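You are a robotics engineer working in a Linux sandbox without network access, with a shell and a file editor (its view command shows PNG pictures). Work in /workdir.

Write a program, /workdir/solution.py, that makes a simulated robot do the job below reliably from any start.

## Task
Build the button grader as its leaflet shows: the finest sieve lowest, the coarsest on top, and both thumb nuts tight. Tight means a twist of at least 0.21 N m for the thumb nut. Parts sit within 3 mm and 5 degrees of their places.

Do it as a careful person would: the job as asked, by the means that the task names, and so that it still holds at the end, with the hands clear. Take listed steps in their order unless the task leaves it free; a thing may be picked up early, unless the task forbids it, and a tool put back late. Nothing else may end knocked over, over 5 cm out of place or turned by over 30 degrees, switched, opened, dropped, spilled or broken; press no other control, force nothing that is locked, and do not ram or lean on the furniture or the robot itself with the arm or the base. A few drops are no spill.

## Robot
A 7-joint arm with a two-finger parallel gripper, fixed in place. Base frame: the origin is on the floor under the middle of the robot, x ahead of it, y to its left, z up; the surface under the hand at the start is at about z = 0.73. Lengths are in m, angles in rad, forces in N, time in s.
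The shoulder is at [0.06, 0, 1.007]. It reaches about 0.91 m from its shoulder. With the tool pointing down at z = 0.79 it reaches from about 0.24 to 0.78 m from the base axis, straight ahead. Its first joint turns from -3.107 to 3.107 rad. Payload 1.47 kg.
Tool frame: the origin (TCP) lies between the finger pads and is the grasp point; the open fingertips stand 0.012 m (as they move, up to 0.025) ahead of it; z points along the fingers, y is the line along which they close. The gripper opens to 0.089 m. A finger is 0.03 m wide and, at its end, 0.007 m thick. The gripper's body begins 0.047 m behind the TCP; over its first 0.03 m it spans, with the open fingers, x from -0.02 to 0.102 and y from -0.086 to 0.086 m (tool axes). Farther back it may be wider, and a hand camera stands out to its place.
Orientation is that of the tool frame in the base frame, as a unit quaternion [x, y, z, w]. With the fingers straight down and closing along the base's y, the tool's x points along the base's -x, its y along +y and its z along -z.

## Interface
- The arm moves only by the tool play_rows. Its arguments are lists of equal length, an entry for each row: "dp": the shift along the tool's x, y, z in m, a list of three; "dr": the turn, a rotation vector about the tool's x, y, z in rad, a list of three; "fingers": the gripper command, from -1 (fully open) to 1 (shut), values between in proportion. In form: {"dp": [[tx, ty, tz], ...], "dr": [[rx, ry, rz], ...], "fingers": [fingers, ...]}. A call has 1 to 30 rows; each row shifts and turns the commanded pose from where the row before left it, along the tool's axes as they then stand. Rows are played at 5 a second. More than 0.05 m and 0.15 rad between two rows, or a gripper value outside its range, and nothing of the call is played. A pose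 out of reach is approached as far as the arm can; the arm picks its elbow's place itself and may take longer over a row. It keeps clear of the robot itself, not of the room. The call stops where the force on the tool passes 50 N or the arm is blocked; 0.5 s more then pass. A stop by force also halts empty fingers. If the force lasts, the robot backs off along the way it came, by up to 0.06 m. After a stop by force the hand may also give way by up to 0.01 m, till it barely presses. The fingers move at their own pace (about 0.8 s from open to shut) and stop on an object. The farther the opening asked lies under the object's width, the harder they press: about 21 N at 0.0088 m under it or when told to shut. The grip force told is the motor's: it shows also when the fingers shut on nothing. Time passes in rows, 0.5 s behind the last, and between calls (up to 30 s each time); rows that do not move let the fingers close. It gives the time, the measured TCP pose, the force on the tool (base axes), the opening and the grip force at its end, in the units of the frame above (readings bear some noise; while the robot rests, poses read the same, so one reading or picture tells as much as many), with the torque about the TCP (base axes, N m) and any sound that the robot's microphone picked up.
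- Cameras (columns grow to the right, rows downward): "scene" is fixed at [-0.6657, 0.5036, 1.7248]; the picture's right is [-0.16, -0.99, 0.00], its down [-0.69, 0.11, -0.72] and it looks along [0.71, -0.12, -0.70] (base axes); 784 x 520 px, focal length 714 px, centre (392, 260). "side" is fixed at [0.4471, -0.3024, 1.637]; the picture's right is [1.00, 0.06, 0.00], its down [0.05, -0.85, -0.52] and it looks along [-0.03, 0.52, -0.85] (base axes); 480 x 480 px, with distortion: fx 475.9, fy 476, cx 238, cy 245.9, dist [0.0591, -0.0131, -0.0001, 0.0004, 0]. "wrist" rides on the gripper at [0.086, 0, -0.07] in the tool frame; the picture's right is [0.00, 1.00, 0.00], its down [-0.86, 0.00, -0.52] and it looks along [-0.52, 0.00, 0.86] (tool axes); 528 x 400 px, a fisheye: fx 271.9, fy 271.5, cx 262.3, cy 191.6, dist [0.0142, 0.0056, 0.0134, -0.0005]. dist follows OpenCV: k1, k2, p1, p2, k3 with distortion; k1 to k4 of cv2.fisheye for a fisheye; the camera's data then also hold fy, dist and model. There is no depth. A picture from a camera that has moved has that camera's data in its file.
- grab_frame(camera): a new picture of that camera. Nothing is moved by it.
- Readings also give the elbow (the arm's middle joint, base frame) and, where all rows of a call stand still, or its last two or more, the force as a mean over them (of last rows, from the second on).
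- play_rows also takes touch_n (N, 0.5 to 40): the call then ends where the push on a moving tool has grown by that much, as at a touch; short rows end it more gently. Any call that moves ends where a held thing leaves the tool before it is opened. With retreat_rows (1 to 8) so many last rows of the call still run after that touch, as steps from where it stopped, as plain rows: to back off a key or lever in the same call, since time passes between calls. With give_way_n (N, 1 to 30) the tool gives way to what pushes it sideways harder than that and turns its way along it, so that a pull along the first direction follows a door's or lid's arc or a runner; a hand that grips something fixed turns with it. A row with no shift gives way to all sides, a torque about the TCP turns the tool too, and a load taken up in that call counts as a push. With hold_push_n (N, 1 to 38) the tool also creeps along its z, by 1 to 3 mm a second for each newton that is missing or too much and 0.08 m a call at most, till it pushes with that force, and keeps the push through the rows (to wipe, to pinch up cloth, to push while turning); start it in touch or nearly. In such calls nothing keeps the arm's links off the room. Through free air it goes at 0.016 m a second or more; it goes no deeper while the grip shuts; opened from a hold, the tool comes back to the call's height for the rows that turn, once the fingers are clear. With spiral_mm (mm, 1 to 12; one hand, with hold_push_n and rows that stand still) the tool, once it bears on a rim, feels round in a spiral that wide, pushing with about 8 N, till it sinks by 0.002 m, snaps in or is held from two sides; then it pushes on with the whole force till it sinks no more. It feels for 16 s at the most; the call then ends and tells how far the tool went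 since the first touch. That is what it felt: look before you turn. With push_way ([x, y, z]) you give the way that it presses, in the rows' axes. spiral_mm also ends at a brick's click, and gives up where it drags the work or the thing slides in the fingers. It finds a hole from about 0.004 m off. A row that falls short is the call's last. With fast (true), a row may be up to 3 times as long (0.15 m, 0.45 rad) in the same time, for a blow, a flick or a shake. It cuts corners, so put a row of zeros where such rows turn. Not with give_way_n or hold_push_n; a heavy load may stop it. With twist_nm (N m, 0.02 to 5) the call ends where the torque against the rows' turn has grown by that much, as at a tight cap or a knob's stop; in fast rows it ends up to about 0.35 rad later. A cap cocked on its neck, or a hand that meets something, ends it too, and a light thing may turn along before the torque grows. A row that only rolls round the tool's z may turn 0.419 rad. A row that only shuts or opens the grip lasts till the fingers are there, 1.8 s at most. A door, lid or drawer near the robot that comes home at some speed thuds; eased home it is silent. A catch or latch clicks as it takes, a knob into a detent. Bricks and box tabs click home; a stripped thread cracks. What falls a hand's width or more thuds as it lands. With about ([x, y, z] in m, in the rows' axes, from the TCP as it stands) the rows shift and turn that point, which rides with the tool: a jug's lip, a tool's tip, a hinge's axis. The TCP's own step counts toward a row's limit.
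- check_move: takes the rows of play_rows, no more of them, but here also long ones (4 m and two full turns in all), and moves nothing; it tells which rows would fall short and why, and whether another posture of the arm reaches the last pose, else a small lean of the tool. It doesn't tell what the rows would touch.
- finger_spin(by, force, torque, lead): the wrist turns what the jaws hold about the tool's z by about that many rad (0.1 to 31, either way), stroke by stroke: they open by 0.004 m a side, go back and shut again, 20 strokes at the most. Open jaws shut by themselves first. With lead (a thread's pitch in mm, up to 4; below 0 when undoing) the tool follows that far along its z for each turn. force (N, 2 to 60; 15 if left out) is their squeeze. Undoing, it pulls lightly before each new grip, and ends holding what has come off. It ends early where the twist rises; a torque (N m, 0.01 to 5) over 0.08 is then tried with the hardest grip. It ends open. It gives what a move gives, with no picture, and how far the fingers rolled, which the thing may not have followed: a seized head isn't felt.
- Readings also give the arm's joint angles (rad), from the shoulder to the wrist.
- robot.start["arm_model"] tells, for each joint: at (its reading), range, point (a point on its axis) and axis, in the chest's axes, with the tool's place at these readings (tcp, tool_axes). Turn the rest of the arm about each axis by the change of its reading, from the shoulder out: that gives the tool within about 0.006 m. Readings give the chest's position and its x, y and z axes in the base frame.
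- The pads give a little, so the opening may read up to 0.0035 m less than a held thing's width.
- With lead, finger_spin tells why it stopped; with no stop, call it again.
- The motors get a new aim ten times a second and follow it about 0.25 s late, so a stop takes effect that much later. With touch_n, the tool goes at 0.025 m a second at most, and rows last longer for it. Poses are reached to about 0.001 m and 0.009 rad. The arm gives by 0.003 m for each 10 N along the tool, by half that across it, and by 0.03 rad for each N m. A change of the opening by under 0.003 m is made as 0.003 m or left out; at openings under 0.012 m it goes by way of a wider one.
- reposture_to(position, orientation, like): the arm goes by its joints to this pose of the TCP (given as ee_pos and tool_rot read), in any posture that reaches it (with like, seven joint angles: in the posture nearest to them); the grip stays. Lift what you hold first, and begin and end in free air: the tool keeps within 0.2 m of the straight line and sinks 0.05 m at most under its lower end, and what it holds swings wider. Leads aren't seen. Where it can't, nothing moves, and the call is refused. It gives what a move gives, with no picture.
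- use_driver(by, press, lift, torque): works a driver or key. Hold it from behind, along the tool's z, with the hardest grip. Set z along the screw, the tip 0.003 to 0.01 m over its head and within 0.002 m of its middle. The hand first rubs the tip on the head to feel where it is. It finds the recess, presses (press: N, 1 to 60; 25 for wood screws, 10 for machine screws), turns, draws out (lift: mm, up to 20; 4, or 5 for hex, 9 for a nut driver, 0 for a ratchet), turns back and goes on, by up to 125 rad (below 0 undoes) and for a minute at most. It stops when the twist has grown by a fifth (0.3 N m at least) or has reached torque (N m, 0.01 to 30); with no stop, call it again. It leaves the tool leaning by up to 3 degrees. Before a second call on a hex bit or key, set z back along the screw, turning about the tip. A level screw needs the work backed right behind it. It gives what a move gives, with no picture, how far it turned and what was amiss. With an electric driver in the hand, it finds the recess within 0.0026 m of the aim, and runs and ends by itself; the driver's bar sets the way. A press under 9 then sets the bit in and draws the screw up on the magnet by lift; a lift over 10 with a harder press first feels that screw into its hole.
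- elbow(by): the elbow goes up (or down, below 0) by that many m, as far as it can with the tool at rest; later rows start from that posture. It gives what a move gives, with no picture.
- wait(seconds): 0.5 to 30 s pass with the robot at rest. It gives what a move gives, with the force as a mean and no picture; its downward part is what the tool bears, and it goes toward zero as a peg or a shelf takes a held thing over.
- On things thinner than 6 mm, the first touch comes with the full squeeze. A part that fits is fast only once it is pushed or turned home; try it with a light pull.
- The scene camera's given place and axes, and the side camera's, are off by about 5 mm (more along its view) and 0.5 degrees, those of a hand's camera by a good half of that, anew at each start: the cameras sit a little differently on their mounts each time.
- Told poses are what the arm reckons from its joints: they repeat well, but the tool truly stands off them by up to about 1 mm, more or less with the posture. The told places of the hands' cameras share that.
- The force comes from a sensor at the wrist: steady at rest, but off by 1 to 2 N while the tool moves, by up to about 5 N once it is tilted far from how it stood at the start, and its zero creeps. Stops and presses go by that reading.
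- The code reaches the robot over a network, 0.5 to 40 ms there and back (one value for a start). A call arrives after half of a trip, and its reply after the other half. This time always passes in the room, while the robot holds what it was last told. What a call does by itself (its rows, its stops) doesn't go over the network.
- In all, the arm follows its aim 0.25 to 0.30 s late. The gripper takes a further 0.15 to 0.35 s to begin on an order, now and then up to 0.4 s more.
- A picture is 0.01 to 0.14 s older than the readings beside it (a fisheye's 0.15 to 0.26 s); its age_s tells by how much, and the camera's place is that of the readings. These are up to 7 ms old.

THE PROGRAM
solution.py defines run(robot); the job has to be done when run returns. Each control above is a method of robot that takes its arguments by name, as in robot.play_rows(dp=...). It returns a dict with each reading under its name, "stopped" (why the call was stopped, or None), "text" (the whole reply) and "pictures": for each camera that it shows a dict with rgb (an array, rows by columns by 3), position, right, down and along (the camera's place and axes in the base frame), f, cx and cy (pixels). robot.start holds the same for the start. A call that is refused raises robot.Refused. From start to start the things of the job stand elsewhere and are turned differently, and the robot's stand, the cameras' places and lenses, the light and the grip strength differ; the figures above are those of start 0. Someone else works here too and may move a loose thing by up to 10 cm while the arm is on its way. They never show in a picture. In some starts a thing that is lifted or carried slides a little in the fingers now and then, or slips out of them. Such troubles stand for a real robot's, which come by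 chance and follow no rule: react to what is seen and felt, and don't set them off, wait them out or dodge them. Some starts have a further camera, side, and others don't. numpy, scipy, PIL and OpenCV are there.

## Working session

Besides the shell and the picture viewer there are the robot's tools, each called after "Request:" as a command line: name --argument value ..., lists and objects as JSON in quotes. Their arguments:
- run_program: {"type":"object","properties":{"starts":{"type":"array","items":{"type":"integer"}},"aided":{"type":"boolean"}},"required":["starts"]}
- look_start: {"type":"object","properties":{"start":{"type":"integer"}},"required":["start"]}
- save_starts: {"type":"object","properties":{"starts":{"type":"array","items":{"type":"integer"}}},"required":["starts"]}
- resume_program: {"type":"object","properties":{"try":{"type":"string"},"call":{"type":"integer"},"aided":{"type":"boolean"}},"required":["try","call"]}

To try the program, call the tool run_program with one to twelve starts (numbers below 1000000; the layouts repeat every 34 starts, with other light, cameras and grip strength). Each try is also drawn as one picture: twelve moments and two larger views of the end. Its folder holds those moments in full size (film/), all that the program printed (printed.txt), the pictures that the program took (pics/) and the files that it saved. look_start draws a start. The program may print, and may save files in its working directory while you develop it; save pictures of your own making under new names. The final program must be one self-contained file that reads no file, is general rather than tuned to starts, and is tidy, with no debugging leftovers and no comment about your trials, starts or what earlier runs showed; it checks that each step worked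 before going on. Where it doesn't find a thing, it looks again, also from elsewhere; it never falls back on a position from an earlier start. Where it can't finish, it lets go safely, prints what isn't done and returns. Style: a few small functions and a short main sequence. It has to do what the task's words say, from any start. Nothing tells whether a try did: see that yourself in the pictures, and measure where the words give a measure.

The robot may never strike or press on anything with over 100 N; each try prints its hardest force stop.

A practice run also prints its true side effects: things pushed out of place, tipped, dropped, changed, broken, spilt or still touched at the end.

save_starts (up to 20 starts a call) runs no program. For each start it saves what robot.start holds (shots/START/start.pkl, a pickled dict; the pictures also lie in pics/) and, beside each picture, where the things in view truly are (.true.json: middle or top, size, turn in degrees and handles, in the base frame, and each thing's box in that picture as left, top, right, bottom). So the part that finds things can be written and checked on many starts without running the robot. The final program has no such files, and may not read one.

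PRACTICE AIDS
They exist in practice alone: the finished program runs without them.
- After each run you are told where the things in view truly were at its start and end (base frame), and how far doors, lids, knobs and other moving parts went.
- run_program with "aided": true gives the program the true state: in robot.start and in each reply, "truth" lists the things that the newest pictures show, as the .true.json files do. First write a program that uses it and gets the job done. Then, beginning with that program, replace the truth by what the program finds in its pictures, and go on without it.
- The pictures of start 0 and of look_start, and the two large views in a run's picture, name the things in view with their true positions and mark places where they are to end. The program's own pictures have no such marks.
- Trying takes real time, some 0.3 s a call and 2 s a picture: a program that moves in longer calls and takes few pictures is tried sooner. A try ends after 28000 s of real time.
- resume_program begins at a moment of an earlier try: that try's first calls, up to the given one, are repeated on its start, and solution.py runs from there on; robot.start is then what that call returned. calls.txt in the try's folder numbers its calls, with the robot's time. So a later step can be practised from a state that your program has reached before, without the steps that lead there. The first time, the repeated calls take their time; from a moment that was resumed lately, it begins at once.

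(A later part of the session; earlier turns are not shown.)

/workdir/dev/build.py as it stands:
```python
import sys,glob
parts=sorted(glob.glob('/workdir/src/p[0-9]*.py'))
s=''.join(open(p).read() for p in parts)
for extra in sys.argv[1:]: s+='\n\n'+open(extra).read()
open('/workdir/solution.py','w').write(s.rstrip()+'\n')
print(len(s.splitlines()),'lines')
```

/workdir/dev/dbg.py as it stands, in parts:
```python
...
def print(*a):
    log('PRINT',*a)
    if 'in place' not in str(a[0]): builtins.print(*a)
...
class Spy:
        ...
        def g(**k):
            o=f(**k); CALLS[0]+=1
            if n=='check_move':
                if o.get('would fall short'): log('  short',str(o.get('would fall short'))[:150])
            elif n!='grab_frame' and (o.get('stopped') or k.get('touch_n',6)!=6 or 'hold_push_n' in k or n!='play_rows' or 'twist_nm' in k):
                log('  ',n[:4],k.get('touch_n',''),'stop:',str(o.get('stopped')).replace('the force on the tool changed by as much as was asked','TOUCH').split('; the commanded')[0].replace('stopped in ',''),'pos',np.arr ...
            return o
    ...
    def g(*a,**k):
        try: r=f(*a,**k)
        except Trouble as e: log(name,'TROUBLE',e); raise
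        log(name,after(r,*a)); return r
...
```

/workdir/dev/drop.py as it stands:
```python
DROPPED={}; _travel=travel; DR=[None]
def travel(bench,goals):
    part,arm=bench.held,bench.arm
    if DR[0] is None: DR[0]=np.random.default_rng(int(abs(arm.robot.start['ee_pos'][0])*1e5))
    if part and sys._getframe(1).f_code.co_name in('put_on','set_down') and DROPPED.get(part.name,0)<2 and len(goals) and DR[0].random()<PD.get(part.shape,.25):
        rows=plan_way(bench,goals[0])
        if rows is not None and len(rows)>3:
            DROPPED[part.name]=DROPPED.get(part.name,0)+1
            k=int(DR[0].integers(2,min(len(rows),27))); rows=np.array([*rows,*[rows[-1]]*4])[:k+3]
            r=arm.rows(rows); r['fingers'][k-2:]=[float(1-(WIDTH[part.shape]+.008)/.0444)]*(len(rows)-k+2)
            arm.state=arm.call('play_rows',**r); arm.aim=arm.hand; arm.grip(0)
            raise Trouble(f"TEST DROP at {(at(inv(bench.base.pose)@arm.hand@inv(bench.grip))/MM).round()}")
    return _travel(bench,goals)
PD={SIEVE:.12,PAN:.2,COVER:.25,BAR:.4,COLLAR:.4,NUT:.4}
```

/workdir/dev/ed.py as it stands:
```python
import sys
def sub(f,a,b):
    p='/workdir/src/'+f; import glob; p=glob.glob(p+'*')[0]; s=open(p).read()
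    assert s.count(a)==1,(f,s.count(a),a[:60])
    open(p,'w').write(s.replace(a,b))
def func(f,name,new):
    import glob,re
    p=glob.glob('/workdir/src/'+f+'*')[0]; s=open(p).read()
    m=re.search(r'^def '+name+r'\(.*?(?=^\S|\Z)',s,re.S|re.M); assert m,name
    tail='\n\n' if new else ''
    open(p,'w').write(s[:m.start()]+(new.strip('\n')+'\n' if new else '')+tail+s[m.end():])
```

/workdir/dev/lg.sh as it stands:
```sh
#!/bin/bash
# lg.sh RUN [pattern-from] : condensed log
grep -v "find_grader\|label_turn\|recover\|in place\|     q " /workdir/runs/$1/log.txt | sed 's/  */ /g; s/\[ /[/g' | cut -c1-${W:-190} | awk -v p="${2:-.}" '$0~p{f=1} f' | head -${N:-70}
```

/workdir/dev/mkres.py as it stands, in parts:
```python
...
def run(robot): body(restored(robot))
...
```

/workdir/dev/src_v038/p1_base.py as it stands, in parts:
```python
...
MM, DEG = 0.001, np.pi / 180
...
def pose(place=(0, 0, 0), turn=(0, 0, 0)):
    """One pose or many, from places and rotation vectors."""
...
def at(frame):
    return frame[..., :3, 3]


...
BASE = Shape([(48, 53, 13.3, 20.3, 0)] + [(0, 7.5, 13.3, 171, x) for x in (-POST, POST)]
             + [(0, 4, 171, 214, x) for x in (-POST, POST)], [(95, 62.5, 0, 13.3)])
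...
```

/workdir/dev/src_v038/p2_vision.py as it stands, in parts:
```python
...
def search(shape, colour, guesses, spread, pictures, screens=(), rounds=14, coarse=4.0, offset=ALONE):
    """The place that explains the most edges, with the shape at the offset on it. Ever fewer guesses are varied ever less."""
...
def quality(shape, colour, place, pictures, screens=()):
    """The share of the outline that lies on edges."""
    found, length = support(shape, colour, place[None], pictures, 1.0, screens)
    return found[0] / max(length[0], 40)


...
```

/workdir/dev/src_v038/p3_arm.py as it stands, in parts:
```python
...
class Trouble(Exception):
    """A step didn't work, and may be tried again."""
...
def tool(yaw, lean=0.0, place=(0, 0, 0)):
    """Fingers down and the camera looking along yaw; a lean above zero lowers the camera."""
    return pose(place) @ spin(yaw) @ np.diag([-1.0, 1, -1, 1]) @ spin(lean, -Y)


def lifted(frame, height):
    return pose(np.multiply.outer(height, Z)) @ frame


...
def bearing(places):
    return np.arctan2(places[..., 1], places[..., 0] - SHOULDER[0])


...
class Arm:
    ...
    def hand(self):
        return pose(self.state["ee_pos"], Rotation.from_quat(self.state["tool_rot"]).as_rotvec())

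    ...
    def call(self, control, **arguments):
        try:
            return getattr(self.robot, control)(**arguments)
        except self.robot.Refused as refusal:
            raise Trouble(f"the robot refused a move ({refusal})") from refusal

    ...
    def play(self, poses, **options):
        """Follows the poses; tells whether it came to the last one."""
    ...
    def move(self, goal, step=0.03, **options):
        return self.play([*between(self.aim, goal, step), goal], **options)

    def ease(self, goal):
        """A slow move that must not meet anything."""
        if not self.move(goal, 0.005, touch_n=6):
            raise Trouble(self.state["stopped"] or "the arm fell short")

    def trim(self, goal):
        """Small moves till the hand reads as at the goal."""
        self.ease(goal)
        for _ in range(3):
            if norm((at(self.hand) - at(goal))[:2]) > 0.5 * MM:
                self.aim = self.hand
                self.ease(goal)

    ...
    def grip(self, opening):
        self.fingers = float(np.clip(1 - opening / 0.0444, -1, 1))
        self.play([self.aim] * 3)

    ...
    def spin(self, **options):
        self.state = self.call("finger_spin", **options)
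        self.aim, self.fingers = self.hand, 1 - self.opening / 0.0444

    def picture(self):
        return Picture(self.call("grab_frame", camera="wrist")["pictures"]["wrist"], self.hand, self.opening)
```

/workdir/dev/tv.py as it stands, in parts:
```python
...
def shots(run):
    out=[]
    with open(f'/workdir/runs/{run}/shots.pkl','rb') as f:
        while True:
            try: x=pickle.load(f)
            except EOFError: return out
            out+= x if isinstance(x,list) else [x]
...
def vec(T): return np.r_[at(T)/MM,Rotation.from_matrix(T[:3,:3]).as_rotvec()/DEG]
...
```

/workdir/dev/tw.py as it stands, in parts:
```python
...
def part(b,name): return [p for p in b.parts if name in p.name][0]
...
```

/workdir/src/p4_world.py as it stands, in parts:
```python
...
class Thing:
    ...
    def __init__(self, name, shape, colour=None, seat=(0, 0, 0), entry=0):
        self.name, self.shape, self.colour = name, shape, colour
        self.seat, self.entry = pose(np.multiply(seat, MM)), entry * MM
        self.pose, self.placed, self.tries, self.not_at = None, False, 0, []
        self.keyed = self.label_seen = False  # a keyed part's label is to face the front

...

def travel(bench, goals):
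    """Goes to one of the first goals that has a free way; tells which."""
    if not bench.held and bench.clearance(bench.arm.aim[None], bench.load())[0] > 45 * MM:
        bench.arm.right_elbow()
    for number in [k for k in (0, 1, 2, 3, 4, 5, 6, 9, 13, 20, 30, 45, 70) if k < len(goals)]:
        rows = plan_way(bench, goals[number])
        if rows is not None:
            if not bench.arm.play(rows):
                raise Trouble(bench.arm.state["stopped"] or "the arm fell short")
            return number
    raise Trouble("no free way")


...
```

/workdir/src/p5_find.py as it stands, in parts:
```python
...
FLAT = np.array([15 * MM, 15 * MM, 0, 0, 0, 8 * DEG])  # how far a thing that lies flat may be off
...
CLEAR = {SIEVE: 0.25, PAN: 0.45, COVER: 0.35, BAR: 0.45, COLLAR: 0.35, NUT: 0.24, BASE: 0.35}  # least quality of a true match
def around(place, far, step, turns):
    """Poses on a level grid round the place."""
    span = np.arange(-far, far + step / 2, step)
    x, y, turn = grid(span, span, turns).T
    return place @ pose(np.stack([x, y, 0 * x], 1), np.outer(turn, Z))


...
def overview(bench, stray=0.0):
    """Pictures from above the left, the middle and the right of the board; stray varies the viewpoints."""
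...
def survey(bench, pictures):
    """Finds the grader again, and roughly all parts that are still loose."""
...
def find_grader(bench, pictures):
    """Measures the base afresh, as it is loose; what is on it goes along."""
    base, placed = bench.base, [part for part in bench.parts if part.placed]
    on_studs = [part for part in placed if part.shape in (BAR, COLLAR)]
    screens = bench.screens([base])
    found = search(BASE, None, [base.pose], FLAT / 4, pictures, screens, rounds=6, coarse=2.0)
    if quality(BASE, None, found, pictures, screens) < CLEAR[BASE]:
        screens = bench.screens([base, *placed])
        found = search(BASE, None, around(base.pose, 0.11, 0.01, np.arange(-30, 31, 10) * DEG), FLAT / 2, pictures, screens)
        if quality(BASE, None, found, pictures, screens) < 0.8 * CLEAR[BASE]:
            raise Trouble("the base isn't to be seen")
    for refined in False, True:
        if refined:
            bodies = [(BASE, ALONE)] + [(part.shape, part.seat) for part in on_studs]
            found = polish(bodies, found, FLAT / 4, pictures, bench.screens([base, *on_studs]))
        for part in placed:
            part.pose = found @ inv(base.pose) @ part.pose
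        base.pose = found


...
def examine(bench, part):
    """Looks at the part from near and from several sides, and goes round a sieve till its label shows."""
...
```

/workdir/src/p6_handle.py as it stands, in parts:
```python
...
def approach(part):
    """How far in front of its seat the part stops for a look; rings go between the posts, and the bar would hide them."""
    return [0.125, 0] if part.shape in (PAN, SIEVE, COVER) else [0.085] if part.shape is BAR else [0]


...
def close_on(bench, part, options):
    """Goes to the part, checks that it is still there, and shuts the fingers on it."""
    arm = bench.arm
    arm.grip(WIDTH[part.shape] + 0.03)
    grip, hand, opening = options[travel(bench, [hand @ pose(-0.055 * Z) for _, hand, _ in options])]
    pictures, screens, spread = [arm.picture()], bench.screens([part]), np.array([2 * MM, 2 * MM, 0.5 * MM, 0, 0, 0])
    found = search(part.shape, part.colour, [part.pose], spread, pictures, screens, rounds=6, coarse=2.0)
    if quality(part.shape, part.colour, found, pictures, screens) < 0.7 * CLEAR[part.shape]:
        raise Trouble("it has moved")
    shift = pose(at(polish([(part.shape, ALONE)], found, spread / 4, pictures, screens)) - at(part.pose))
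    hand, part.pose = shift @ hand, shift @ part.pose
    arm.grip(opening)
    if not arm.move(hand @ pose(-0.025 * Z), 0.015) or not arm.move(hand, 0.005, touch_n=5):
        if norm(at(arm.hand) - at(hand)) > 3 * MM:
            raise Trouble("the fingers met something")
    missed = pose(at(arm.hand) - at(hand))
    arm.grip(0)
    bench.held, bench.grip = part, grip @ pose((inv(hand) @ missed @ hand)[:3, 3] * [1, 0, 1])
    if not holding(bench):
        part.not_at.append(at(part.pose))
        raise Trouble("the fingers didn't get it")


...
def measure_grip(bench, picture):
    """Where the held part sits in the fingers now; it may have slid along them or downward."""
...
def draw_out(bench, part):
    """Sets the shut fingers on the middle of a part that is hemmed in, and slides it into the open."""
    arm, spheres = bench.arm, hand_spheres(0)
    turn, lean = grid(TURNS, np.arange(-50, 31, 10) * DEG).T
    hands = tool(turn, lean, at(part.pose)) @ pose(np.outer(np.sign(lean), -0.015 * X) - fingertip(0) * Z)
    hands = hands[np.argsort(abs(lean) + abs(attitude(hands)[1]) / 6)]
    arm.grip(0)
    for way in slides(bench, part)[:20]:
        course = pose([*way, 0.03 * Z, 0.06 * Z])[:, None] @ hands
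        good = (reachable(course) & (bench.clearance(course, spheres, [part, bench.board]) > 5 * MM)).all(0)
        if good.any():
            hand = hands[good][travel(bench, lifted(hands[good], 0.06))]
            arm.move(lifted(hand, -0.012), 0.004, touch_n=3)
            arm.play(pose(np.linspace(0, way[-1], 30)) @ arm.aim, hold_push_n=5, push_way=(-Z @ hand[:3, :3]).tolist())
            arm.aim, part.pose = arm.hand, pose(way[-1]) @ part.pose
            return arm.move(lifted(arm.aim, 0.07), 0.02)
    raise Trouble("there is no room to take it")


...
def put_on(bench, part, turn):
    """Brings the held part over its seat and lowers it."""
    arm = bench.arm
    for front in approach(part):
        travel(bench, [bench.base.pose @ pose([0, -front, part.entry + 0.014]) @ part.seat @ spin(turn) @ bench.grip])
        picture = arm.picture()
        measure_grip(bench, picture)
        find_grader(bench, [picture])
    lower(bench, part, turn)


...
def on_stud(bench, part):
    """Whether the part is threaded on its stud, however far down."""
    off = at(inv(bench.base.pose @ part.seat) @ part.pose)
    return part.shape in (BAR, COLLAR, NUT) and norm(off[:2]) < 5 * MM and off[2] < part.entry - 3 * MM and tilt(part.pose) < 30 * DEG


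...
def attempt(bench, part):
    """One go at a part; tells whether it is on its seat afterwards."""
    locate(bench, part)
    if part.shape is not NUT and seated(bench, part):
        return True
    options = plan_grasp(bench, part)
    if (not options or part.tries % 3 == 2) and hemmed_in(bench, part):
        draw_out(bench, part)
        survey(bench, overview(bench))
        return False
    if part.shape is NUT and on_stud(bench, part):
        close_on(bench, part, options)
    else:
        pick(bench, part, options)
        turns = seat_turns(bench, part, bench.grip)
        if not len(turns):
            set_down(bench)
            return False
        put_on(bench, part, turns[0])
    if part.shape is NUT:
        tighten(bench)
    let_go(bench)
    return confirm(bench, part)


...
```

```bash
cd /workdir/dev; python - <<'EOF'
from ed import *
sub('p4','def travel(bench, goals):','def travel(bench, goals, **options):')
sub('p4','if not bench.arm.play(rows):','if not bench.arm.play(rows, **options):')
sub('p4','''        self.pose, self.placed, self.tries, self.not_at = None, False, 0, []
''','''        self.pose, self.placed, self.not_at = None, False, []
        self.tries = self.misses = 0  # goes at it so far, and grasps that have failed in a row
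''')
sub('p6','''    for front in approach(part):
        travel(bench, [bench.base.pose @ pose([0, -front, part.entry + 0.014]) @ part.seat @ spin(turn) @ bench.grip])
''','''    for front, care in zip(approach(part), [{}, {"touch_n": 6}]):
        travel(bench, [bench.base.pose @ pose([0, -front, part.entry + 0.014]) @ part.seat @ spin(turn) @ bench.grip], **care)
''')
sub('p5','''    if quality(BASE, None, found, pictures, screens) < CLEAR[BASE]:
        screens = bench.screens([base, *placed])
        found = search(BASE, None, around(base.pose, 0.11, 0.01, np.arange(-30, 31, 10) * DEG), FLAT / 2, pictures, screens)
        if quality(BASE, None, found, pictures, screens) < 0.8 * CLEAR[BASE]:
            raise Trouble("the base isn't to be seen")
''','''    if quality(BASE, None, found, pictures, screens) < CLEAR[BASE] and len(pictures) > 1:
        screens = bench.screens([base, *placed])
        found = search(BASE, None, around(base.pose, 0.11, 0.01, np.arange(-30, 31, 10) * DEG), FLAT / 2, pictures, screens)
    if quality(BASE, None, found, pictures, screens) < 0.8 * CLEAR[BASE]:
        raise Trouble("the base isn't where it was seen")
''')
sub('p6','''            arm.play(pose(np.linspace(0, way[-1], 30)) @ arm.aim, hold_push_n=5, push_way=(-Z @ hand[:3, :3]).tolist())
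''','''            arm.play(pose(np.linspace(0, way[-1], 30)) @ arm.aim, touch_n=15, hold_push_n=5, push_way=(-Z @ hand[:3, :3]).tolist())
''')
sub('p6','''    arm.grip(0)
    for way in slides''','''    part.misses = 0
    arm.grip(0)
    for way in slides''')
sub('p6','''    arm = bench.arm
    close_on(bench, part, options)
    arm.ease(lifted(arm.aim, 0.04 + (part.entry if on_stud(bench, part) else 0)))
    measure_grip(bench, arm.picture())
''','''    arm = bench.arm
    part.misses += 1
    close_on(bench, part, options)
    arm.ease(lifted(arm.aim, 0.04 + (part.entry if on_stud(bench, part) else 0)))
    measure_grip(bench, arm.picture())
    part.misses = 0
''')
sub('p6','(not options or part.tries % 3 == 2)','(not options or part.misses > 1)')
EOF
sed -i 's/def travel(bench,goals):/def travel(bench,goals,**o):/; s/return _travel(bench,goals)/return _travel(bench,goals,**o)/' drop.py
cat > drag1.py <<'EOF'
def body(b):
    p=[p for p in b.parts if not p.placed][0]
    examine(b,p); draw_out(b,p); survey(b,overview(b)); examine(b,p)
EOF
python mkres.py drag1.py 043_start211:85; grep -h " q find_grader" /workdir/runs/0{36,39,43}*/log.txt | awk '{print $NF}' | sort -n | awk '{a[NR]=$1} END{print NR, a[1],a[2],a[3],a[5],a[10],a[20],a[int(NR/2)]}'
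```

```text
1351 lines
043_start211 call 386
508 0.22 0.34 0.34 0.39 0.41 0.44 0.59
```

Request:
resume_program --try "043_start211" --call 386 --aided true

```text
start 211: the program ran to its end; ended at 694 s after 31 calls; force stops 0; side effects: none; picture: runs/044_start211/film.png
truly, at the start (base frame, m): catch pan middle [0.726, 0.084, 0.753], turned -82.0 degrees; blue sieve middle [0.235, 0.402, 0.753], turned -145.0 degrees; green sieve middle [0.608, 0.276, 0.753], turned -45.0 degrees; yellow sieve middle [0.251, 0.633, 0.753], turned -45.0 degrees; orange sieve middle [0.49, 0.125, 0.753], turned -93.0 degrees; red sieve middle [0.346, 0.537, 0.753], turned -45.0 degrees; sieve cover middle [0.127, 0.489, 0.753], turned 142.0 degrees; clamp bar middle [0.35, 0.279, 0.758], turned -45.0 degrees; spacer collar middle [0.765, 0.197, 0.747], turned -82.0 degrees; spacer collar middle [0.701, 0.301, 0.747], turned -41.0 degrees; thumb nut middle [0.647, -0.054, 0.74], turned -35.0 degrees; thumb nut middle [0.618, 0.007, 0.749], turned -42.0 degrees; grader board middle [0.424, 0.354, 0.74], turned -45.0 degrees; grader base middle [0.46, 0.389, 0.846], turned -45.0 degrees
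truly, at the end (base frame, m): catch pan middle [0.46, 0.389, 0.769], turned -144.0 degrees; blue sieve middle [0.461, 0.389, 0.79], turned -44.0 degrees; green sieve middle [0.46, 0.388, 0.811], turned -45.0 degrees; yellow sieve middle [0.459, 0.388, 0.832], turned -45.0 degrees; orange sieve middle [0.461, 0.388, 0.853], turned -45.0 degrees; red sieve middle [0.46, 0.389, 0.874], turned -45.0 degrees; sieve cover middle [0.398, 0.298, 0.767], turned 132.0 degrees; clamp bar middle [0.35, 0.277, 0.758], turned -46.0 degrees; spacer collar middle [0.765, 0.197, 0.747], turned -82.0 degrees; spacer collar middle [0.701, 0.301, 0.747], turned -41.0 degrees; thumb nut middle [0.647, -0.054, 0.74], turned -35.0 degrees; thumb nut middle [0.618, 0.007, 0.749], turned -42.0 degrees; grader board middle [0.424, 0.354, 0.74], turned -45.0 degrees; grader base middle [0.46, 0.389, 0.846], turned -45.0 degrees; button grader leaflet middle [0.695, 0.498, 0.863], turned -48.0 degrees
placed 6 calls 31 pics 7 cpu 18 t 693.9
```

```bash
cd /workdir/dev; N=20 W=220 ./lg.sh $(ls /workdir/runs | tail -1) | grep -v "^ "
```

```text
[c6 p2 cpu4] examine cover at [384.3 314.1 766.7] tilt 19.2 yaw 45.2 | err [1.3 0.1 -0.3] ttilt 20 tyaw 125.0
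[c10 p2 cpu5] play 3 stop: row 12: TOUCH pos [384.5 313.9 809.5] F [0.8 -0.4 -0.1] Mz 0.010 w 0.0 t 647.7 
[c11 p2 cpu5] play 15 stop: row 23: TOUCH pos [494.4 206.2 764.2] F [0.9 -1.6 0.5] Mz -0.010 w 0.0 t 654.9 
[c16 p3 cpu5] repo stop: None pos [631.8 138.3 1034.7] F [1.1 -0.6 -0.7] Mz 0.040 w 0.0 t 663.4 
[c20 p4 cpu5] repo stop: None pos [419.9 350.2 1034.2] F [1. -0.9 -1.1] Mz 0.050 w 0.0 t 667.6 
[c23 p5 cpu14] survey 
[c24 p5 cpu14] repo stop: None pos [221.2 547.5 1034.5] F [0.8 -1. -1. ] Mz 0.060 w 0.0 t 680.0 
[c31 p7 cpu18] examine cover at [397.7 298.8 766.4] tilt 18.8 yaw 44.3 | err [-0.3 0.8 -0.6] ttilt 20 tyaw 132.0
```

```bash
cd /workdir/dev; sed -i "s/\[:k+3\]/[:k+1]/; s/arm.call('play_rows',\*\*r)/arm.call('play_rows',**r,**o)/" drop.py; cat drop.py | tail -8; python build.py dbg.py drop.py
```

```text
        if rows is not None and len(rows)>3:
            DROPPED[part.name]=DROPPED.get(part.name,0)+1
            k=int(DR[0].integers(2,min(len(rows),27))); rows=np.array([*rows,*[rows[-1]]*4])[:k+1]
            r=arm.rows(rows); r['fingers'][k-2:]=[float(1-(WIDTH[part.shape]+.008)/.0444)]*(len(rows)-k+2)
            arm.state=arm.call('play_rows',**r,**o); arm.aim=arm.hand; arm.grip(0)
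            raise Trouble(f"TEST DROP at {(at(inv(bench.base.pose)@arm.hand@inv(bench.grip))/MM).round()}")
    return _travel(bench,goals,**o)
PD={SIEVE:.12,PAN:.2,COVER:.25,BAR:.4,COLLAR:.4,NUT:.4}
1351 lines
```

Request:
run_program --starts '[205,217,218,219,221,222,226,228]' --aided true

```text
start 205: the program ran to its end; ended at 1514 s after 642 calls; force stops 0; side effects: none; picture: runs/045_start205/film.png
truly, at the start (base frame, m): catch pan middle [0.804, 0.175, 0.753], turned -59.0 degrees; blue sieve middle [0.233, 0.433, 0.753], turned -8.0 degrees; green sieve middle [0.643, 0.311, 0.753], turned -45.0 degrees; yellow sieve middle [0.286, 0.668, 0.753], turned -45.0 degrees; orange sieve middle [0.541, 0.209, 0.753], turned -45.0 degrees; red sieve middle [0.382, 0.573, 0.753], turned -45.0 degrees; sieve cover middle [0.113, 0.542, 0.753], turned 26.0 degrees; clamp bar middle [0.385, 0.315, 0.758], turned -45.0 degrees; spacer collar middle [0.755, 0.263, 0.747], turned -17.0 degrees; spacer collar middle [0.547, 0.092, 0.747], turned -104.0 degrees; thumb nut middle [0.706, 0.213, 0.749], turned 30.0 degrees; thumb nut middle [0.748, 0.051, 0.74], turned -30.0 degrees
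truly, at the end (base frame, m): catch pan middle [0.495, 0.425, 0.769], turned 115.0 degrees; blue sieve middle [0.495, 0.424, 0.79], turned -45.0 degrees; green sieve middle [0.495, 0.425, 0.811], turned -45.0 degrees; yellow sieve middle [0.496, 0.424, 0.832], turned -46.0 degrees; orange sieve middle [0.495, 0.424, 0.853], turned -45.0 degrees; red sieve middle [0.494, 0.425, 0.874], turned -44.0 degrees; sieve cover middle [0.495, 0.425, 0.895], turned 153.0 degrees; clamp bar middle [0.495, 0.424, 0.917], turned 135.0 degrees; spacer collar middle [0.443, 0.476, 0.932], turned -4.0 degrees; spacer collar middle [0.548, 0.372, 0.932], turned -71.0 degrees; thumb nut middle [0.443, 0.477, 0.95], turned 40.0 degrees; thumb nut middle [0.547, 0.372, 0.95], turned 27.0 degrees; grader base middle [0.495, 0.424, 0.846], turned -45.0 degrees; grader board middle [0.46, 0.389, 0.74], turned -45.0 degrees; button grader leaflet middle [0.694, 0.624, 0.863], turned -43.0 degrees
catch pan: TEST DROP at [-1. -0. 63.]
green sieve: TEST DROP at [  88. -104.   93.]
orange sieve: the fingers met something
cover: TEST DROP at [   0. -125.  176.]
left collar: TEST DROP at [260. -12.  64.]
placed 12 calls 642 pics 132 cpu 190 t 1514.3

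start 217: the program ran to its end; ended at 1159 s after 615 calls; force stops 1, the hardest at 50 N; side effects: none; picture: runs/045_start217/film.png
truly, at the start (base frame, m): catch pan middle [0.154, -0.69, 0.753], turned -137.0 degrees; blue sieve middle [0.364, -0.173, 0.753], turned -135.0 degrees; green sieve middle [0.205, -0.537, 0.753], turned -135.0 degrees; yellow sieve middle [0.526, -0.12, 0.753], turned 35.0 degrees; orange sieve middle [0.102, -0.435, 0.753], turned -135.0 degrees; red sieve middle [0.467, -0.276, 0.753], turned -135.0 degrees; sieve cover middle [0.41, -0.031, 0.753], turned -110.0 degrees; clamp bar middle [0.209, -0.279, 0.758], turned -135.0 degrees; spacer collar middle [0.015, -0.663, 0.747], turned 81.0 degrees; spacer collar middle [-0.003, -0.56, 0.747], turned 135.0 degrees; thumb nut middle [-0.026, -0.455, 0.749], turned -65.0 degrees; thumb nut middle [-0.074, -0.528, 0.749], turned -85.0 degrees; grader base middle [0.318, -0.389, 0.846], turned -135.0 degrees; grader board middle [0.283, -0.354, 0.74], turned -135.0 degrees; button grader leaflet middle [0.47, -0.57, 0.863], turned -138.0 degrees
truly, at the end (base frame, m): catch pan middle [0.318, -0.389, 0.769], turned 21.0 degrees; blue sieve middle [0.319, -0.389, 0.79], turned -135.0 degrees; green sieve middle [0.319, -0.39, 0.811], turned -135.0 degrees; yellow sieve middle [0.319, -0.39, 0.832], turned -135.0 degrees; orange sieve middle [0.318, -0.389, 0.853], turned -135.0 degrees; red sieve middle [0.318, -0.389, 0.874], turned -134.0 degrees; sieve cover middle [0.308, -0.196, 0.756], turned -95.0 degrees; clamp bar middle [0.225, -0.268, 0.758], turned -115.0 degrees; spacer collar middle [0.015, -0.663, 0.747], turned 81.0 degrees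; spacer collar middle [-0.003, -0.56, 0.747], turned 135.0 degrees; thumb nut middle [-0.026, -0.455, 0.749], turned -65.0 degrees; thumb nut middle [-0.074, -0.528, 0.749], turned -85.0 degrees; grader base middle [0.318, -0.389, 0.846], turned -135.0 degrees; grader board middle [0.283, -0.354, 0.74], turned -135.0 degrees; button grader leaflet middle [0.47, -0.57, 0.863], turned -138.0 degrees
catch pan: TEST DROP at [  44. -228.   61.]
cover: TEST DROP at [  0.  -0. 176.]
cover: the fingers didn't get it
cover: the fingers didn't get it
cover: the fingers didn't get it
cover: the fingers didn't get it
cover: the fingers didn't get it
cover: the fingers met something
cover: the fingers didn't get it
cover: the fingers didn't get it
Stopped, as it can't be brought to its seat. Not done: cover, clamp bar, right collar, left collar, right thumb nut, left thumb nut
placed 6 calls 607 pics 130 cpu 227 t 1159.4

start 218: the program ran to its end; ended at 1351 s after 597 calls; force stops 0; side effects: none; picture: runs/045_start218/film.png
truly, at the start (base frame, m): catch pan middle [0.704, 0.11, 0.753], turned -45.0 degrees; blue sieve middle [0.198, 0.314, 0.753], turned 122.0 degrees; green sieve middle [0.608, 0.205, 0.753], turned -45.0 degrees; yellow sieve middle [0.251, 0.562, 0.753], turned -45.0 degrees; orange sieve middle [0.465, 0.076, 0.753], turned -40.0 degrees; red sieve middle [0.346, 0.467, 0.753], turned -45.0 degrees; sieve cover middle [0.148, 0.46, 0.753], turned -45.0 degrees; clamp bar middle [0.35, 0.209, 0.758], turned -45.0 degrees; spacer collar middle [0.685, -0.083, 0.741], turned -127.0 degrees; spacer collar middle [0.574, -0.085, 0.747], turned 115.0 degrees; thumb nut middle [0.734, -0.035, 0.74], turned 95.0 degrees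; thumb nut middle [0.577, -0.021, 0.749], turned -46.0 degrees; grader base middle [0.46, 0.318, 0.846], turned -45.0 degrees; grader board middle [0.424, 0.283, 0.74], turned -45.0 degrees; button grader leaflet middle [0.589, 0.535, 0.863], turned -40.0 degrees
truly, at the end (base frame, m): catch pan middle [0.46, 0.319, 0.769], turned 75.0 degrees; blue sieve middle [0.461, 0.319, 0.79], turned -45.0 degrees; green sieve middle [0.461, 0.318, 0.811], turned -45.0 degrees; yellow sieve middle [0.46, 0.318, 0.832], turned -46.0 degrees; orange sieve middle [0.46, 0.319, 0.853], turned -45.0 degrees; red sieve middle [0.46, 0.319, 0.874], turned -45.0 degrees; sieve cover middle [0.461, 0.319, 0.895], turned -76.0 degrees; clamp bar middle [0.46, 0.319, 0.917], turned -45.0 degrees; spacer collar middle [0.407, 0.371, 0.932], turned -63.0 degrees; spacer collar middle [0.512, 0.266, 0.932], turned 130.0 degrees; thumb nut middle [0.512, 0.266, 0.95], turned 143.0 degrees; thumb nut middle [0.407, 0.371, 0.95], turned -9.0 degrees; grader base middle [0.46, 0.318, 0.846], turned -45.0 degrees; grader board middle [0.424, 0.283, 0.74], turned -45.0 degrees; button grader leaflet middle [0.589, 0.535, 0.863], turned -40.0 degrees
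right collar: TEST DROP at [ 271. -174.  117.]
left collar: TEST DROP at [  69. -114.   48.]
right thumb nut: TEST DROP at [157. -54. 239.]
placed 12 calls 597 pics 125 cpu 151 t 1351.4

start 219: the program ran to its end; ended at 1546 s after 698 calls; force stops 0; side effects: none; picture: runs/045_start219/film.png
truly, at the start (base frame, m): catch pan middle [0.671, 0.161, 0.753], turned 128.0 degrees; blue sieve middle [0.163, 0.419, 0.753], turned 140.0 degrees; green sieve middle [0.537, 0.276, 0.753], turned -45.0 degrees; yellow sieve middle [0.18, 0.633, 0.753], turned -45.0 degrees; orange sieve middle [0.438, 0.2, 0.753], turned 46.0 degrees; red sieve middle [0.276, 0.537, 0.753], turned -45.0 degrees; sieve cover middle [0.019, 0.531, 0.753], turned -67.0 degrees; clamp bar middle [0.279, 0.279, 0.758], turned -45.0 degrees; spacer collar middle [0.711, 0.264, 0.738], turned -15.0 degrees; spacer collar middle [0.661, 0.284, 0.743], turned -109.0 degrees; thumb nut middle [0.504, 0.045, 0.749], turned -163.0 degrees; thumb nut middle [0.653, 0.017, 0.74], turned 43.0 degrees; grader base middle [0.389, 0.389, 0.846], turned -45.0 degrees
truly, at the end (base frame, m): catch pan middle [0.389, 0.388, 0.769], turned -110.0 degrees; blue sieve middle [0.389, 0.388, 0.79], turned -44.0 degrees; green sieve middle [0.389, 0.389, 0.811], turned -44.0 degrees; yellow sieve middle [0.389, 0.389, 0.832], turned -45.0 degrees; orange sieve middle [0.389, 0.389, 0.853], turned -45.0 degrees; red sieve middle [0.389, 0.389, 0.874], turned -45.0 degrees; sieve cover middle [0.389, 0.39, 0.895], turned 131.0 degrees; clamp bar middle [0.388, 0.39, 0.917], turned -45.0 degrees; spacer collar middle [0.441, 0.336, 0.932], turned 3.0 degrees; spacer collar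 middle [0.336, 0.44, 0.932], turned 139.0 degrees; thumb nut middle [0.336, 0.441, 0.95], turned -123.0 degrees; thumb nut middle [0.441, 0.337, 0.95], turned 99.0 degrees; grader base middle [0.388, 0.389, 0.846], turned -45.0 degrees; grader board middle [0.354, 0.354, 0.74], turned -45.0 degrees; button grader leaflet middle [0.577, 0.592, 0.863], turned -40.0 degrees
green sieve: TEST DROP at [185.  25. 136.]
cover: TEST DROP at [   0. -125.  176.]
cover: TEST DROP at [-108. -102.   58.]
clamp bar: TEST DROP at [  0. -85. 165.]
clamp bar: it isn't where it was seen; looking again
right collar: TEST DROP at [263.   8. 236.]
left collar: TEST DROP at [270. 129.  44.]
placed 12 calls 698 pics 150 cpu 204 t 1546.5

start 221: the program ran to its end; ended at 1492 s after 659 calls; force stops 0; side effects: none; picture: runs/045_start221/film.png
truly, at the start (base frame, m): catch pan middle [0.813, 0.042, 0.753], turned -30.0 degrees; blue sieve middle [0.245, 0.327, 0.753], turned 43.0 degrees; green sieve middle [0.643, 0.17, 0.753], turned -45.0 degrees; yellow sieve middle [0.286, 0.527, 0.753], turned -45.0 degrees; orange sieve middle [0.541, 0.067, 0.753], turned -45.0 degrees; red sieve middle [0.382, 0.431, 0.753], turned -45.0 degrees; sieve cover middle [0.137, 0.447, 0.753], turned -106.0 degrees; clamp bar middle [0.385, 0.173, 0.758], turned -45.0 degrees; spacer collar middle [0.708, -0.087, 0.747], turned 28.0 degrees; spacer collar middle [0.654, 0.045, 0.747], turned -9.0 degrees; thumb nut middle [0.742, 0.13, 0.749], turned -93.0 degrees; thumb nut middle [0.612, -0.095, 0.749], turned -59.0 degrees; grader base middle [0.495, 0.283, 0.846], turned -45.0 degrees; grader board middle [0.46, 0.247, 0.74], turned -45.0 degrees; button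 grader leaflet middle [0.662, 0.481, 0.863], turned -38.0 degrees
truly, at the end (base frame, m): catch pan middle [0.495, 0.284, 0.769], turned 22.0 degrees; blue sieve middle [0.495, 0.283, 0.79], turned -44.0 degrees; green sieve middle [0.495, 0.283, 0.811], turned -45.0 degrees; yellow sieve middle [0.495, 0.283, 0.832], turned -45.0 degrees; orange sieve middle [0.496, 0.283, 0.853], turned -45.0 degrees; red sieve middle [0.496, 0.283, 0.874], turned -45.0 degrees; sieve cover middle [0.495, 0.283, 0.895], turned -154.0 degrees; clamp bar middle [0.495, 0.283, 0.917], turned -45.0 degrees; spacer collar middle [0.443, 0.336, 0.932], turned 72.0 degrees; spacer collar middle [0.547, 0.231, 0.932], turned 12.0 degrees; thumb nut middle [0.443, 0.335, 0.95], turned -84.0 degrees; thumb nut middle [0.547, 0.23, 0.95], turned -36.0 degrees; grader base middle [0.495, 0.283, 0.846], turned -45.0 degrees; grader board middle [0.46, 0.247, 0.74], turned -45.0 degrees; button grader leaflet middle [0.662, 0.481, 0.863], turned -38.0 degrees
catch pan: TEST DROP at [360.  78.  63.]
blue sieve: TEST DROP at [  0. -32.  72.]
blue sieve: TEST DROP at [-0. -1. 73.]
red sieve: it has moved
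cover: TEST DROP at [-268. -134.   86.]
cover: TEST DROP at [-100. -128.   85.]
placed 12 calls 659 pics 136 cpu 228 t 1492.0

start 222: the program ran to its end; ended at 1462 s after 650 calls; force stops 0; side effects: none; picture: runs/045_start222/film.png
truly, at the start (base frame, m): catch pan middle [0.799, 0.215, 0.753], turned 154.0 degrees; blue sieve middle [0.264, 0.382, 0.753], turned -81.0 degrees; green sieve middle [0.679, 0.276, 0.753], turned -45.0 degrees; yellow sieve middle [0.322, 0.633, 0.753], turned -45.0 degrees; orange sieve middle [0.576, 0.173, 0.753], turned -45.0 degrees; red sieve middle [0.417, 0.537, 0.753], turned -45.0 degrees; sieve cover middle [0.158, 0.515, 0.753], turned -179.0 degrees; clamp bar middle [0.421, 0.279, 0.758], turned -45.0 degrees; spacer collar middle [0.641, -0.008, 0.747], turned 47.0 degrees; spacer collar middle [0.697, -0.017, 0.747], turned -88.0 degrees; thumb nut middle [0.663, 0.078, 0.749], turned -140.0 degrees; thumb nut middle [0.768, 0.058, 0.749], turned -17.0 degrees; grader base middle [0.53, 0.389, 0.846], turned -45.0 degrees; grader board middle [0.495, 0.354, 0.74], turned -45.0 degrees
truly, at the end (base frame, m): catch pan middle [0.531, 0.39, 0.769], turned 136.0 degrees; blue sieve middle [0.531, 0.39, 0.79], turned -45.0 degrees; green sieve middle [0.53, 0.389, 0.811], turned -45.0 degrees; yellow sieve middle [0.531, 0.389, 0.832], turned -45.0 degrees; orange sieve middle [0.531, 0.388, 0.853], turned -45.0 degrees; red sieve middle [0.53, 0.389, 0.874], turned -45.0 degrees; sieve cover middle [0.53, 0.389, 0.895], turned -33.0 degrees; clamp bar middle [0.53, 0.39, 0.917], turned -45.0 degrees; spacer collar middle [0.478, 0.441, 0.932], turned 92.0 degrees; spacer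 collar middle [0.583, 0.336, 0.932], turned -58.0 degrees; thumb nut middle [0.478, 0.441, 0.95], turned -135.0 degrees; thumb nut middle [0.583, 0.337, 0.95], turned -5.0 degrees; grader base middle [0.53, 0.389, 0.846], turned -45.0 degrees; grader board middle [0.495, 0.354, 0.74], turned -45.0 degrees; button grader leaflet middle [0.758, 0.56, 0.863], turned -35.0 degrees
green sieve: TEST DROP at [ 1.  0. 93.]
cover: TEST DROP at [-162. -146.   87.]
cover: TEST DROP at [  -0. -125.   83.]
clamp bar: TEST DROP at [  -1. -135.  167.]
clamp bar: it isn't where it was seen; looking again
left thumb nut: the fingers didn't get it
placed 12 calls 650 pics 138 cpu 190 t 1462.0

start 226: the program ran to its end; ended at 1680 s after 802 calls; force stops 0; side effects: none; picture: runs/045_start226/film.png
truly, at the start (base frame, m): catch pan middle [0.695, 0.25, 0.752], turned 61.0 degrees; blue sieve middle [0.135, 0.409, 0.753], turned -34.0 degrees; green sieve middle [0.537, 0.276, 0.753], turned -45.0 degrees; yellow sieve middle [0.18, 0.633, 0.753], turned -45.0 degrees; orange sieve middle [0.39, 0.168, 0.753], turned -139.0 degrees; red sieve middle [0.276, 0.537, 0.753], turned -45.0 degrees; sieve cover middle [0.028, 0.525, 0.753], turned 104.0 degrees; clamp bar middle [0.279, 0.279, 0.758], turned -45.0 degrees; spacer collar middle [0.598, 0.008, 0.747], turned 89.0 degrees; spacer collar middle [0.491, 0.08, 0.747], turned 9.0 degrees; thumb nut middle [0.676, 0.057, 0.744], turned -132.0 degrees; thumb nut middle [0.542, 0.142, 0.749], turned 152.0 degrees; grader base middle [0.389, 0.389, 0.846], turned -45.0 degrees; grader board middle [0.354, 0.354, 0.74], turned -45.0 degrees
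truly, at the end (base frame, m): catch pan middle [0.389, 0.389, 0.769], turned -110.0 degrees; blue sieve middle [0.389, 0.39, 0.79], turned -48.0 degrees; green sieve middle [0.39, 0.39, 0.811], turned -45.0 degrees; yellow sieve middle [0.39, 0.389, 0.832], turned -44.0 degrees; orange sieve middle [0.389, 0.389, 0.853], turned -44.0 degrees; red sieve middle [0.389, 0.389, 0.874], turned -45.0 degrees; sieve cover middle [0.389, 0.389, 0.895], turned 59.0 degrees; clamp bar middle [0.39, 0.389, 0.917], turned -45.0 degrees; spacer collar middle [0.441, 0.337, 0.932], turned 133.0 degrees; spacer collar middle [0.337, 0.442, 0.932], turned -74.0 degrees; thumb nut middle [0.441, 0.337, 0.95], turned -107.0 degrees; thumb nut middle [0.337, 0.441, 0.95], turned 177.0 degrees; grader base middle [0.389, 0.389, 0.846], turned -45.0 degrees; grader board middle [0.354, 0.354, 0.74], turned -45.0 degrees; button grader leaflet middle [0.589, 0.579, 0.863], turned -46.0 degrees
catch pan: TEST DROP at [-0.  0. 50.]
catch pan: TEST DROP at [  -2. -107.   49.]
green sieve: it has moved
green sieve: TEST DROP at [187. -60.  54.]
left collar: TEST DROP at [-25. -87. 235.]
left collar: TEST DROP at [-149. -139.   37.]
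right thumb nut: TEST DROP at [297.   5. 237.]
right thumb nut: TEST DROP at [358. -27.  59.]
placed 12 calls 802 pics 173 cpu 223 t 1680.1

start 228: the program ran to its end; ended at 1912 s after 895 calls; force stops 0; side effects: none; picture: runs/045_start228/film.png
truly, at the start (base frame, m): catch pan middle [0.849, 0.159, 0.753], turned 76.0 degrees; blue sieve middle [0.315, 0.435, 0.753], turned -45.0 degrees; green sieve middle [0.679, 0.276, 0.753], turned -45.0 degrees; yellow sieve middle [0.322, 0.633, 0.753], turned -45.0 degrees; orange sieve middle [0.561, 0.174, 0.753], turned -61.0 degrees; red sieve middle [0.417, 0.537, 0.753], turned -45.0 degrees; sieve cover middle [0.195, 0.571, 0.753], turned -47.0 degrees; clamp bar middle [0.421, 0.279, 0.758], turned -45.0 degrees; spacer collar middle [0.635, 0.006, 0.747], turned 115.0 degrees; spacer collar middle [0.779, 0.013, 0.741], turned 49.0 degrees; thumb nut middle [0.739, -0.014, 0.741], turned 148.0 degrees; thumb nut middle [0.795, 0.062, 0.749], turned 141.0 degrees
truly, at the end (base frame, m): catch pan middle [0.531, 0.39, 0.769], turned 108.0 degrees; blue sieve middle [0.531, 0.39, 0.79], turned -44.0 degrees; green sieve middle [0.532, 0.39, 0.811], turned -45.0 degrees; yellow sieve middle [0.531, 0.39, 0.832], turned -44.0 degrees; orange sieve middle [0.531, 0.388, 0.853], turned -45.0 degrees; red sieve middle [0.53, 0.389, 0.874], turned -44.0 degrees; sieve cover middle [0.531, 0.389, 0.895], turned -78.0 degrees; clamp bar middle [0.53, 0.389, 0.917], turned -45.0 degrees; spacer collar middle [0.583, 0.336, 0.932], turned 132.0 degrees; spacer collar middle [0.478, 0.441, 0.932], turned -134.0 degrees; thumb nut middle [0.478, 0.441, 0.95], turned 88.0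 degrees; thumb nut middle [0.583, 0.337, 0.95], turned 137.0 degrees; grader base middle [0.53, 0.389, 0.846], turned -45.0 degrees; grader board middle [0.495, 0.354, 0.74], turned -45.0 degrees; button grader leaflet middle [0.645, 0.645, 0.863], turned -44.0 degrees
catch pan: TEST DROP at [ -0. -65.  62.]
catch pan: TEST DROP at [  -0. -112.   62.]
green sieve: TEST DROP at [136. -92.  66.]
yellow sieve: TEST DROP at [-87. -83.  54.]
orange sieve: TEST DROP at [ -1.  -0. 134.]
right collar: TEST DROP at [161. -46. 235.]
right collar: TEST DROP at [196. -63. 235.]
right thumb nut: TEST DROP at [  47. -121.  238.]
left thumb nut: TEST DROP at [ 180. -141.   35.]
left thumb nut: TEST DROP at [ 147. -145.   53.]
placed 12 calls 895 pics 194 cpu 272 t 1912.3
```

```bash
cd /workdir/dev; grep -B3 "PRINT orange sieve: the fingers" /workdir/runs/045_start205/log.txt | sed 's/  */ /g' | cut -c1-170; grep -A40 "PRINT orange sieve: the fingers" /workdir/runs/045_start205/log.txt | grep "examine" | head -1| sed 's/  */ /g'| cut -c1-150; grep "examine orange" /workdir/runs/045_start205/log.txt | head -1| sed 's/  */ /g'| cut -c1-150; grep "examine left thumb" /workdir/runs/045_start222/log.txt | sed 's/  */ /g'| cut -c1-150
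cat > tq.py <<'EOF'
def body(b):
    arm=b.arm
    for p in b.parts: p.placed=True
    for p in b.parts[-2:]:
        arm.move(lifted(arm.aim,.03))
        c=at(b.base.pose@p.seat); h=tool(bearing(c)+np.pi+0.3,0,c+Z*0.0205)
        arm.grip(.05); arm.move(lifted(h,.04)); g=arm.robot.grab_frame(camera='wrist')
        t=min([x for x in g['truth'] if x['name']=='thumb nut'],key=lambda x:norm(x['centre']-c)); h[:2,3]=t['centre'][:2]
        arm.trim(h); arm.grip(0); arm.play([arm.aim]*2); out=[]; h0=arm.hand; m0=arm.state['moment'][2]
        for k in range(LIM):
            arm.state=arm.call('play_rows',dp=[[0,0,0]]*3,dr=[[0,0,.012 if k<14 else .05],[0,0,0],[0,0,0]],fingers=[1]*3); arm.aim=arm.hand
            t=min([x for x in arm.state['truth'] if x['name']=='thumb nut'],key=lambda x:norm(x['centre']-c))
            out.append('%.1f/%d/%.2f%s'%(vec(inv(h0)@arm.hand)[5],t['yaw'],arm.state['moment'][2]-m0,arm.state.get('sound') or ''))
        builtins.print(p.name,'m0',m0,' '.join(out)); arm.grip(.05); arm.move(lifted(arm.aim,.03))
LIM=26
EOF
python - <<'EOF'
from tv import *
import subprocess
a=[f'{r}:{len(shots(r))-1}' for r in ('045_start218','045_start221','045_start222')]; print(a); subprocess.run(['python','mkres.py','tq.py',*a])
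EOF
```

```text
[c244 p55 cpu112] q close_on orange 0.26
[c247 p55 cpu112] play 5 stop: row 4: TOUCH pos [544.2 155.6 792.3] F [ 0.1 -0.4 0.8] Mz -0.010 w 25.0 t 478.2 
[c247 p55 cpu112] close_on TROUBLE the fingers met something
[c247 p55 cpu112] PRINT orange sieve: the fingers met something
[c266 p60 cpu125] examine orange sieve at [605.9 136.7 753. ] tilt 0.0 yaw -37.3 | err [ 0.9 -0.3 0. ] ttilt 0 tyaw -37.0
[c240 p54 cpu111] examine orange sieve at [541.2 208.5 753. ] tilt 0.0 yaw -45.0 | err [0.2 0.5 0. ] ttilt 0 tyaw -45.0
[c586 p127 cpu182] examine left thumb nut at [662.2 78.6 749. ] tilt 0.0 yaw 30.0 | err [-0.8 0.6 0. ] ttilt 0 tyaw -140.0
[c620 p134 cpu186] examine left thumb nut at [603.3 111.4 749. ] tilt 0.0 yaw -0.1 | err [0.3 0.4 0. ] ttilt 0 tyaw -143.0
1363 lines
045_start218 call 596
045_start221 call 658
045_start222 call 649
['045_start218:124', '045_start221:135', '045_start222:137']
```

Request:
resume_program --try "045_start218" --call 596 --aided true

```text
start 218: the program ran to its end; ended at 1438 s after 73 calls; force stops 0; side effects: none; picture: runs/046_start218/film.png
truly, at the start (base frame, m): catch pan middle [0.704, 0.11, 0.753], turned -45.0 degrees; blue sieve middle [0.198, 0.314, 0.753], turned 122.0 degrees; green sieve middle [0.608, 0.205, 0.753], turned -45.0 degrees; yellow sieve middle [0.251, 0.562, 0.753], turned -45.0 degrees; orange sieve middle [0.465, 0.076, 0.753], turned -40.0 degrees; red sieve middle [0.346, 0.467, 0.753], turned -45.0 degrees; sieve cover middle [0.148, 0.46, 0.753], turned -45.0 degrees; clamp bar middle [0.35, 0.209, 0.758], turned -45.0 degrees; spacer collar middle [0.685, -0.083, 0.741], turned -127.0 degrees; spacer collar middle [0.574, -0.085, 0.747], turned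 115.0 degrees; thumb nut middle [0.734, -0.035, 0.74], turned 95.0 degrees; thumb nut middle [0.577, -0.021, 0.749], turned -46.0 degrees; grader base middle [0.46, 0.318, 0.846], turned -45.0 degrees; grader board middle [0.424, 0.283, 0.74], turned -45.0 degrees; button grader leaflet middle [0.589, 0.535, 0.863], turned -40.0 degrees
truly, at the end (base frame, m): catch pan middle [0.46, 0.319, 0.769], turned 75.0 degrees; blue sieve middle [0.46, 0.319, 0.79], turned -45.0 degrees; green sieve middle [0.46, 0.318, 0.811], turned -45.0 degrees; yellow sieve middle [0.46, 0.318, 0.832], turned -46.0 degrees; orange sieve middle [0.459, 0.319, 0.853], turned -45.0 degrees; red sieve middle [0.46, 0.319, 0.874], turned -45.0 degrees; sieve cover middle [0.46, 0.319, 0.895], turned -76.0 degrees; clamp bar middle [0.46, 0.319, 0.917], turned -45.0 degrees; spacer collar middle [0.407, 0.371, 0.932], turned -63.0 degrees; spacer collar middle [0.511, 0.266, 0.932], turned 130.0 degrees; thumb nut middle [0.512, 0.266, 0.95], turned 141.0 degrees; thumb nut middle [0.407, 0.371, 0.95], turned -15.0 degrees; grader base middle [0.46, 0.318, 0.846], turned -45.0 degrees; grader board middle [0.424, 0.283, 0.74], turned -45.0 degrees; button grader leaflet middle [0.589, 0.535, 0.863], turned -40.0 degrees
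right thumb nut m0 -0.04 0.4/143/0.21 1.2/143/0.11 2.0/143/0.18 2.5/143/0.07 3.5/143/0.08 3.9/143/0.11 4.7/143/0.08 5.2/143/0.09 6.4/143/0.09 7.0/143/0.06 7.4/143/0.08 7.9/143/0.13 8.7/143/0.19 9.5/143/0.24 12.0/142/0.43 14.8/142/0.36 17.8/142/0.27 20.6/141/0.27 23.6/141/0.25 26.3/141/0.17 29.3/141/0.21 32.2/141/0.08 35.2/141/0.12 38.1/141/0.09 40.9/141/0.21 43.4/141/0.42
left thumb nut m0 -0.1 0.2/-9/0.42 0.7/-10/0.30 1.4/-10/0.43 2.3/-11/0.42 2.7/-11/0.39 3.5/-12/0.44 4.2/-12/0.38 4.8/-12/0.32 5.5/-12/0.42 6.2/-13/0.42 7.2/-13/0.40 7.9/-13/0.39 8.5/-14/0.47 8.9/-14/0.48 12.0/-14/0.26 15.1/-14/0.36 17.7/-14/0.36 21.0/-14/0.15 23.9/-14/0.28 26.6/-14/0.19 29.7/-14/0.14 32.1/-14/0.33 34.7/-15/0.50 37.8/-15/0.39 40.6/-15/0.38 43.4/-15/0.34
placed 12 calls 73 pics 0 cpu 1 t 1437.5
```

```bash
cd /workdir/dev; python - <<'EOF'
s=open('tq.py').read()
s=s.replace("arm.trim(h); arm.grip(0); arm.play([arm.aim]*2); out=[]; h0=arm.hand; m0=arm.state['moment'][2]","arm.trim(h); arm.play([arm.aim]*2); m0=arm.state['moment'][2]; arm.grip(0); arm.play([arm.aim]*2); out=['%d/%.2f'%(t['yaw'],arm.state['moment'][2]-m0)]; h0=arm.hand")
s=s.replace(".012 if k<14 else .05",".008 if k<16 else .03").replace("'%.1f/%d/%.2f%s'%(vec(inv(h0)@arm.hand)[5],","'%d/%.2f%s'%(").replace("LIM=26","LIM=34")
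open('tq.py','w').write(s)
from tv import *
import subprocess
a=[f'{r}:{len(shots(r))-1}' for r in ('045_start219','045_start221','045_start222')]; subprocess.run(['python','mkres.py','tq.py',*a])
EOF
```

```text
1363 lines
045_start219 call 697
045_start221 call 658
045_start222 call 649
```

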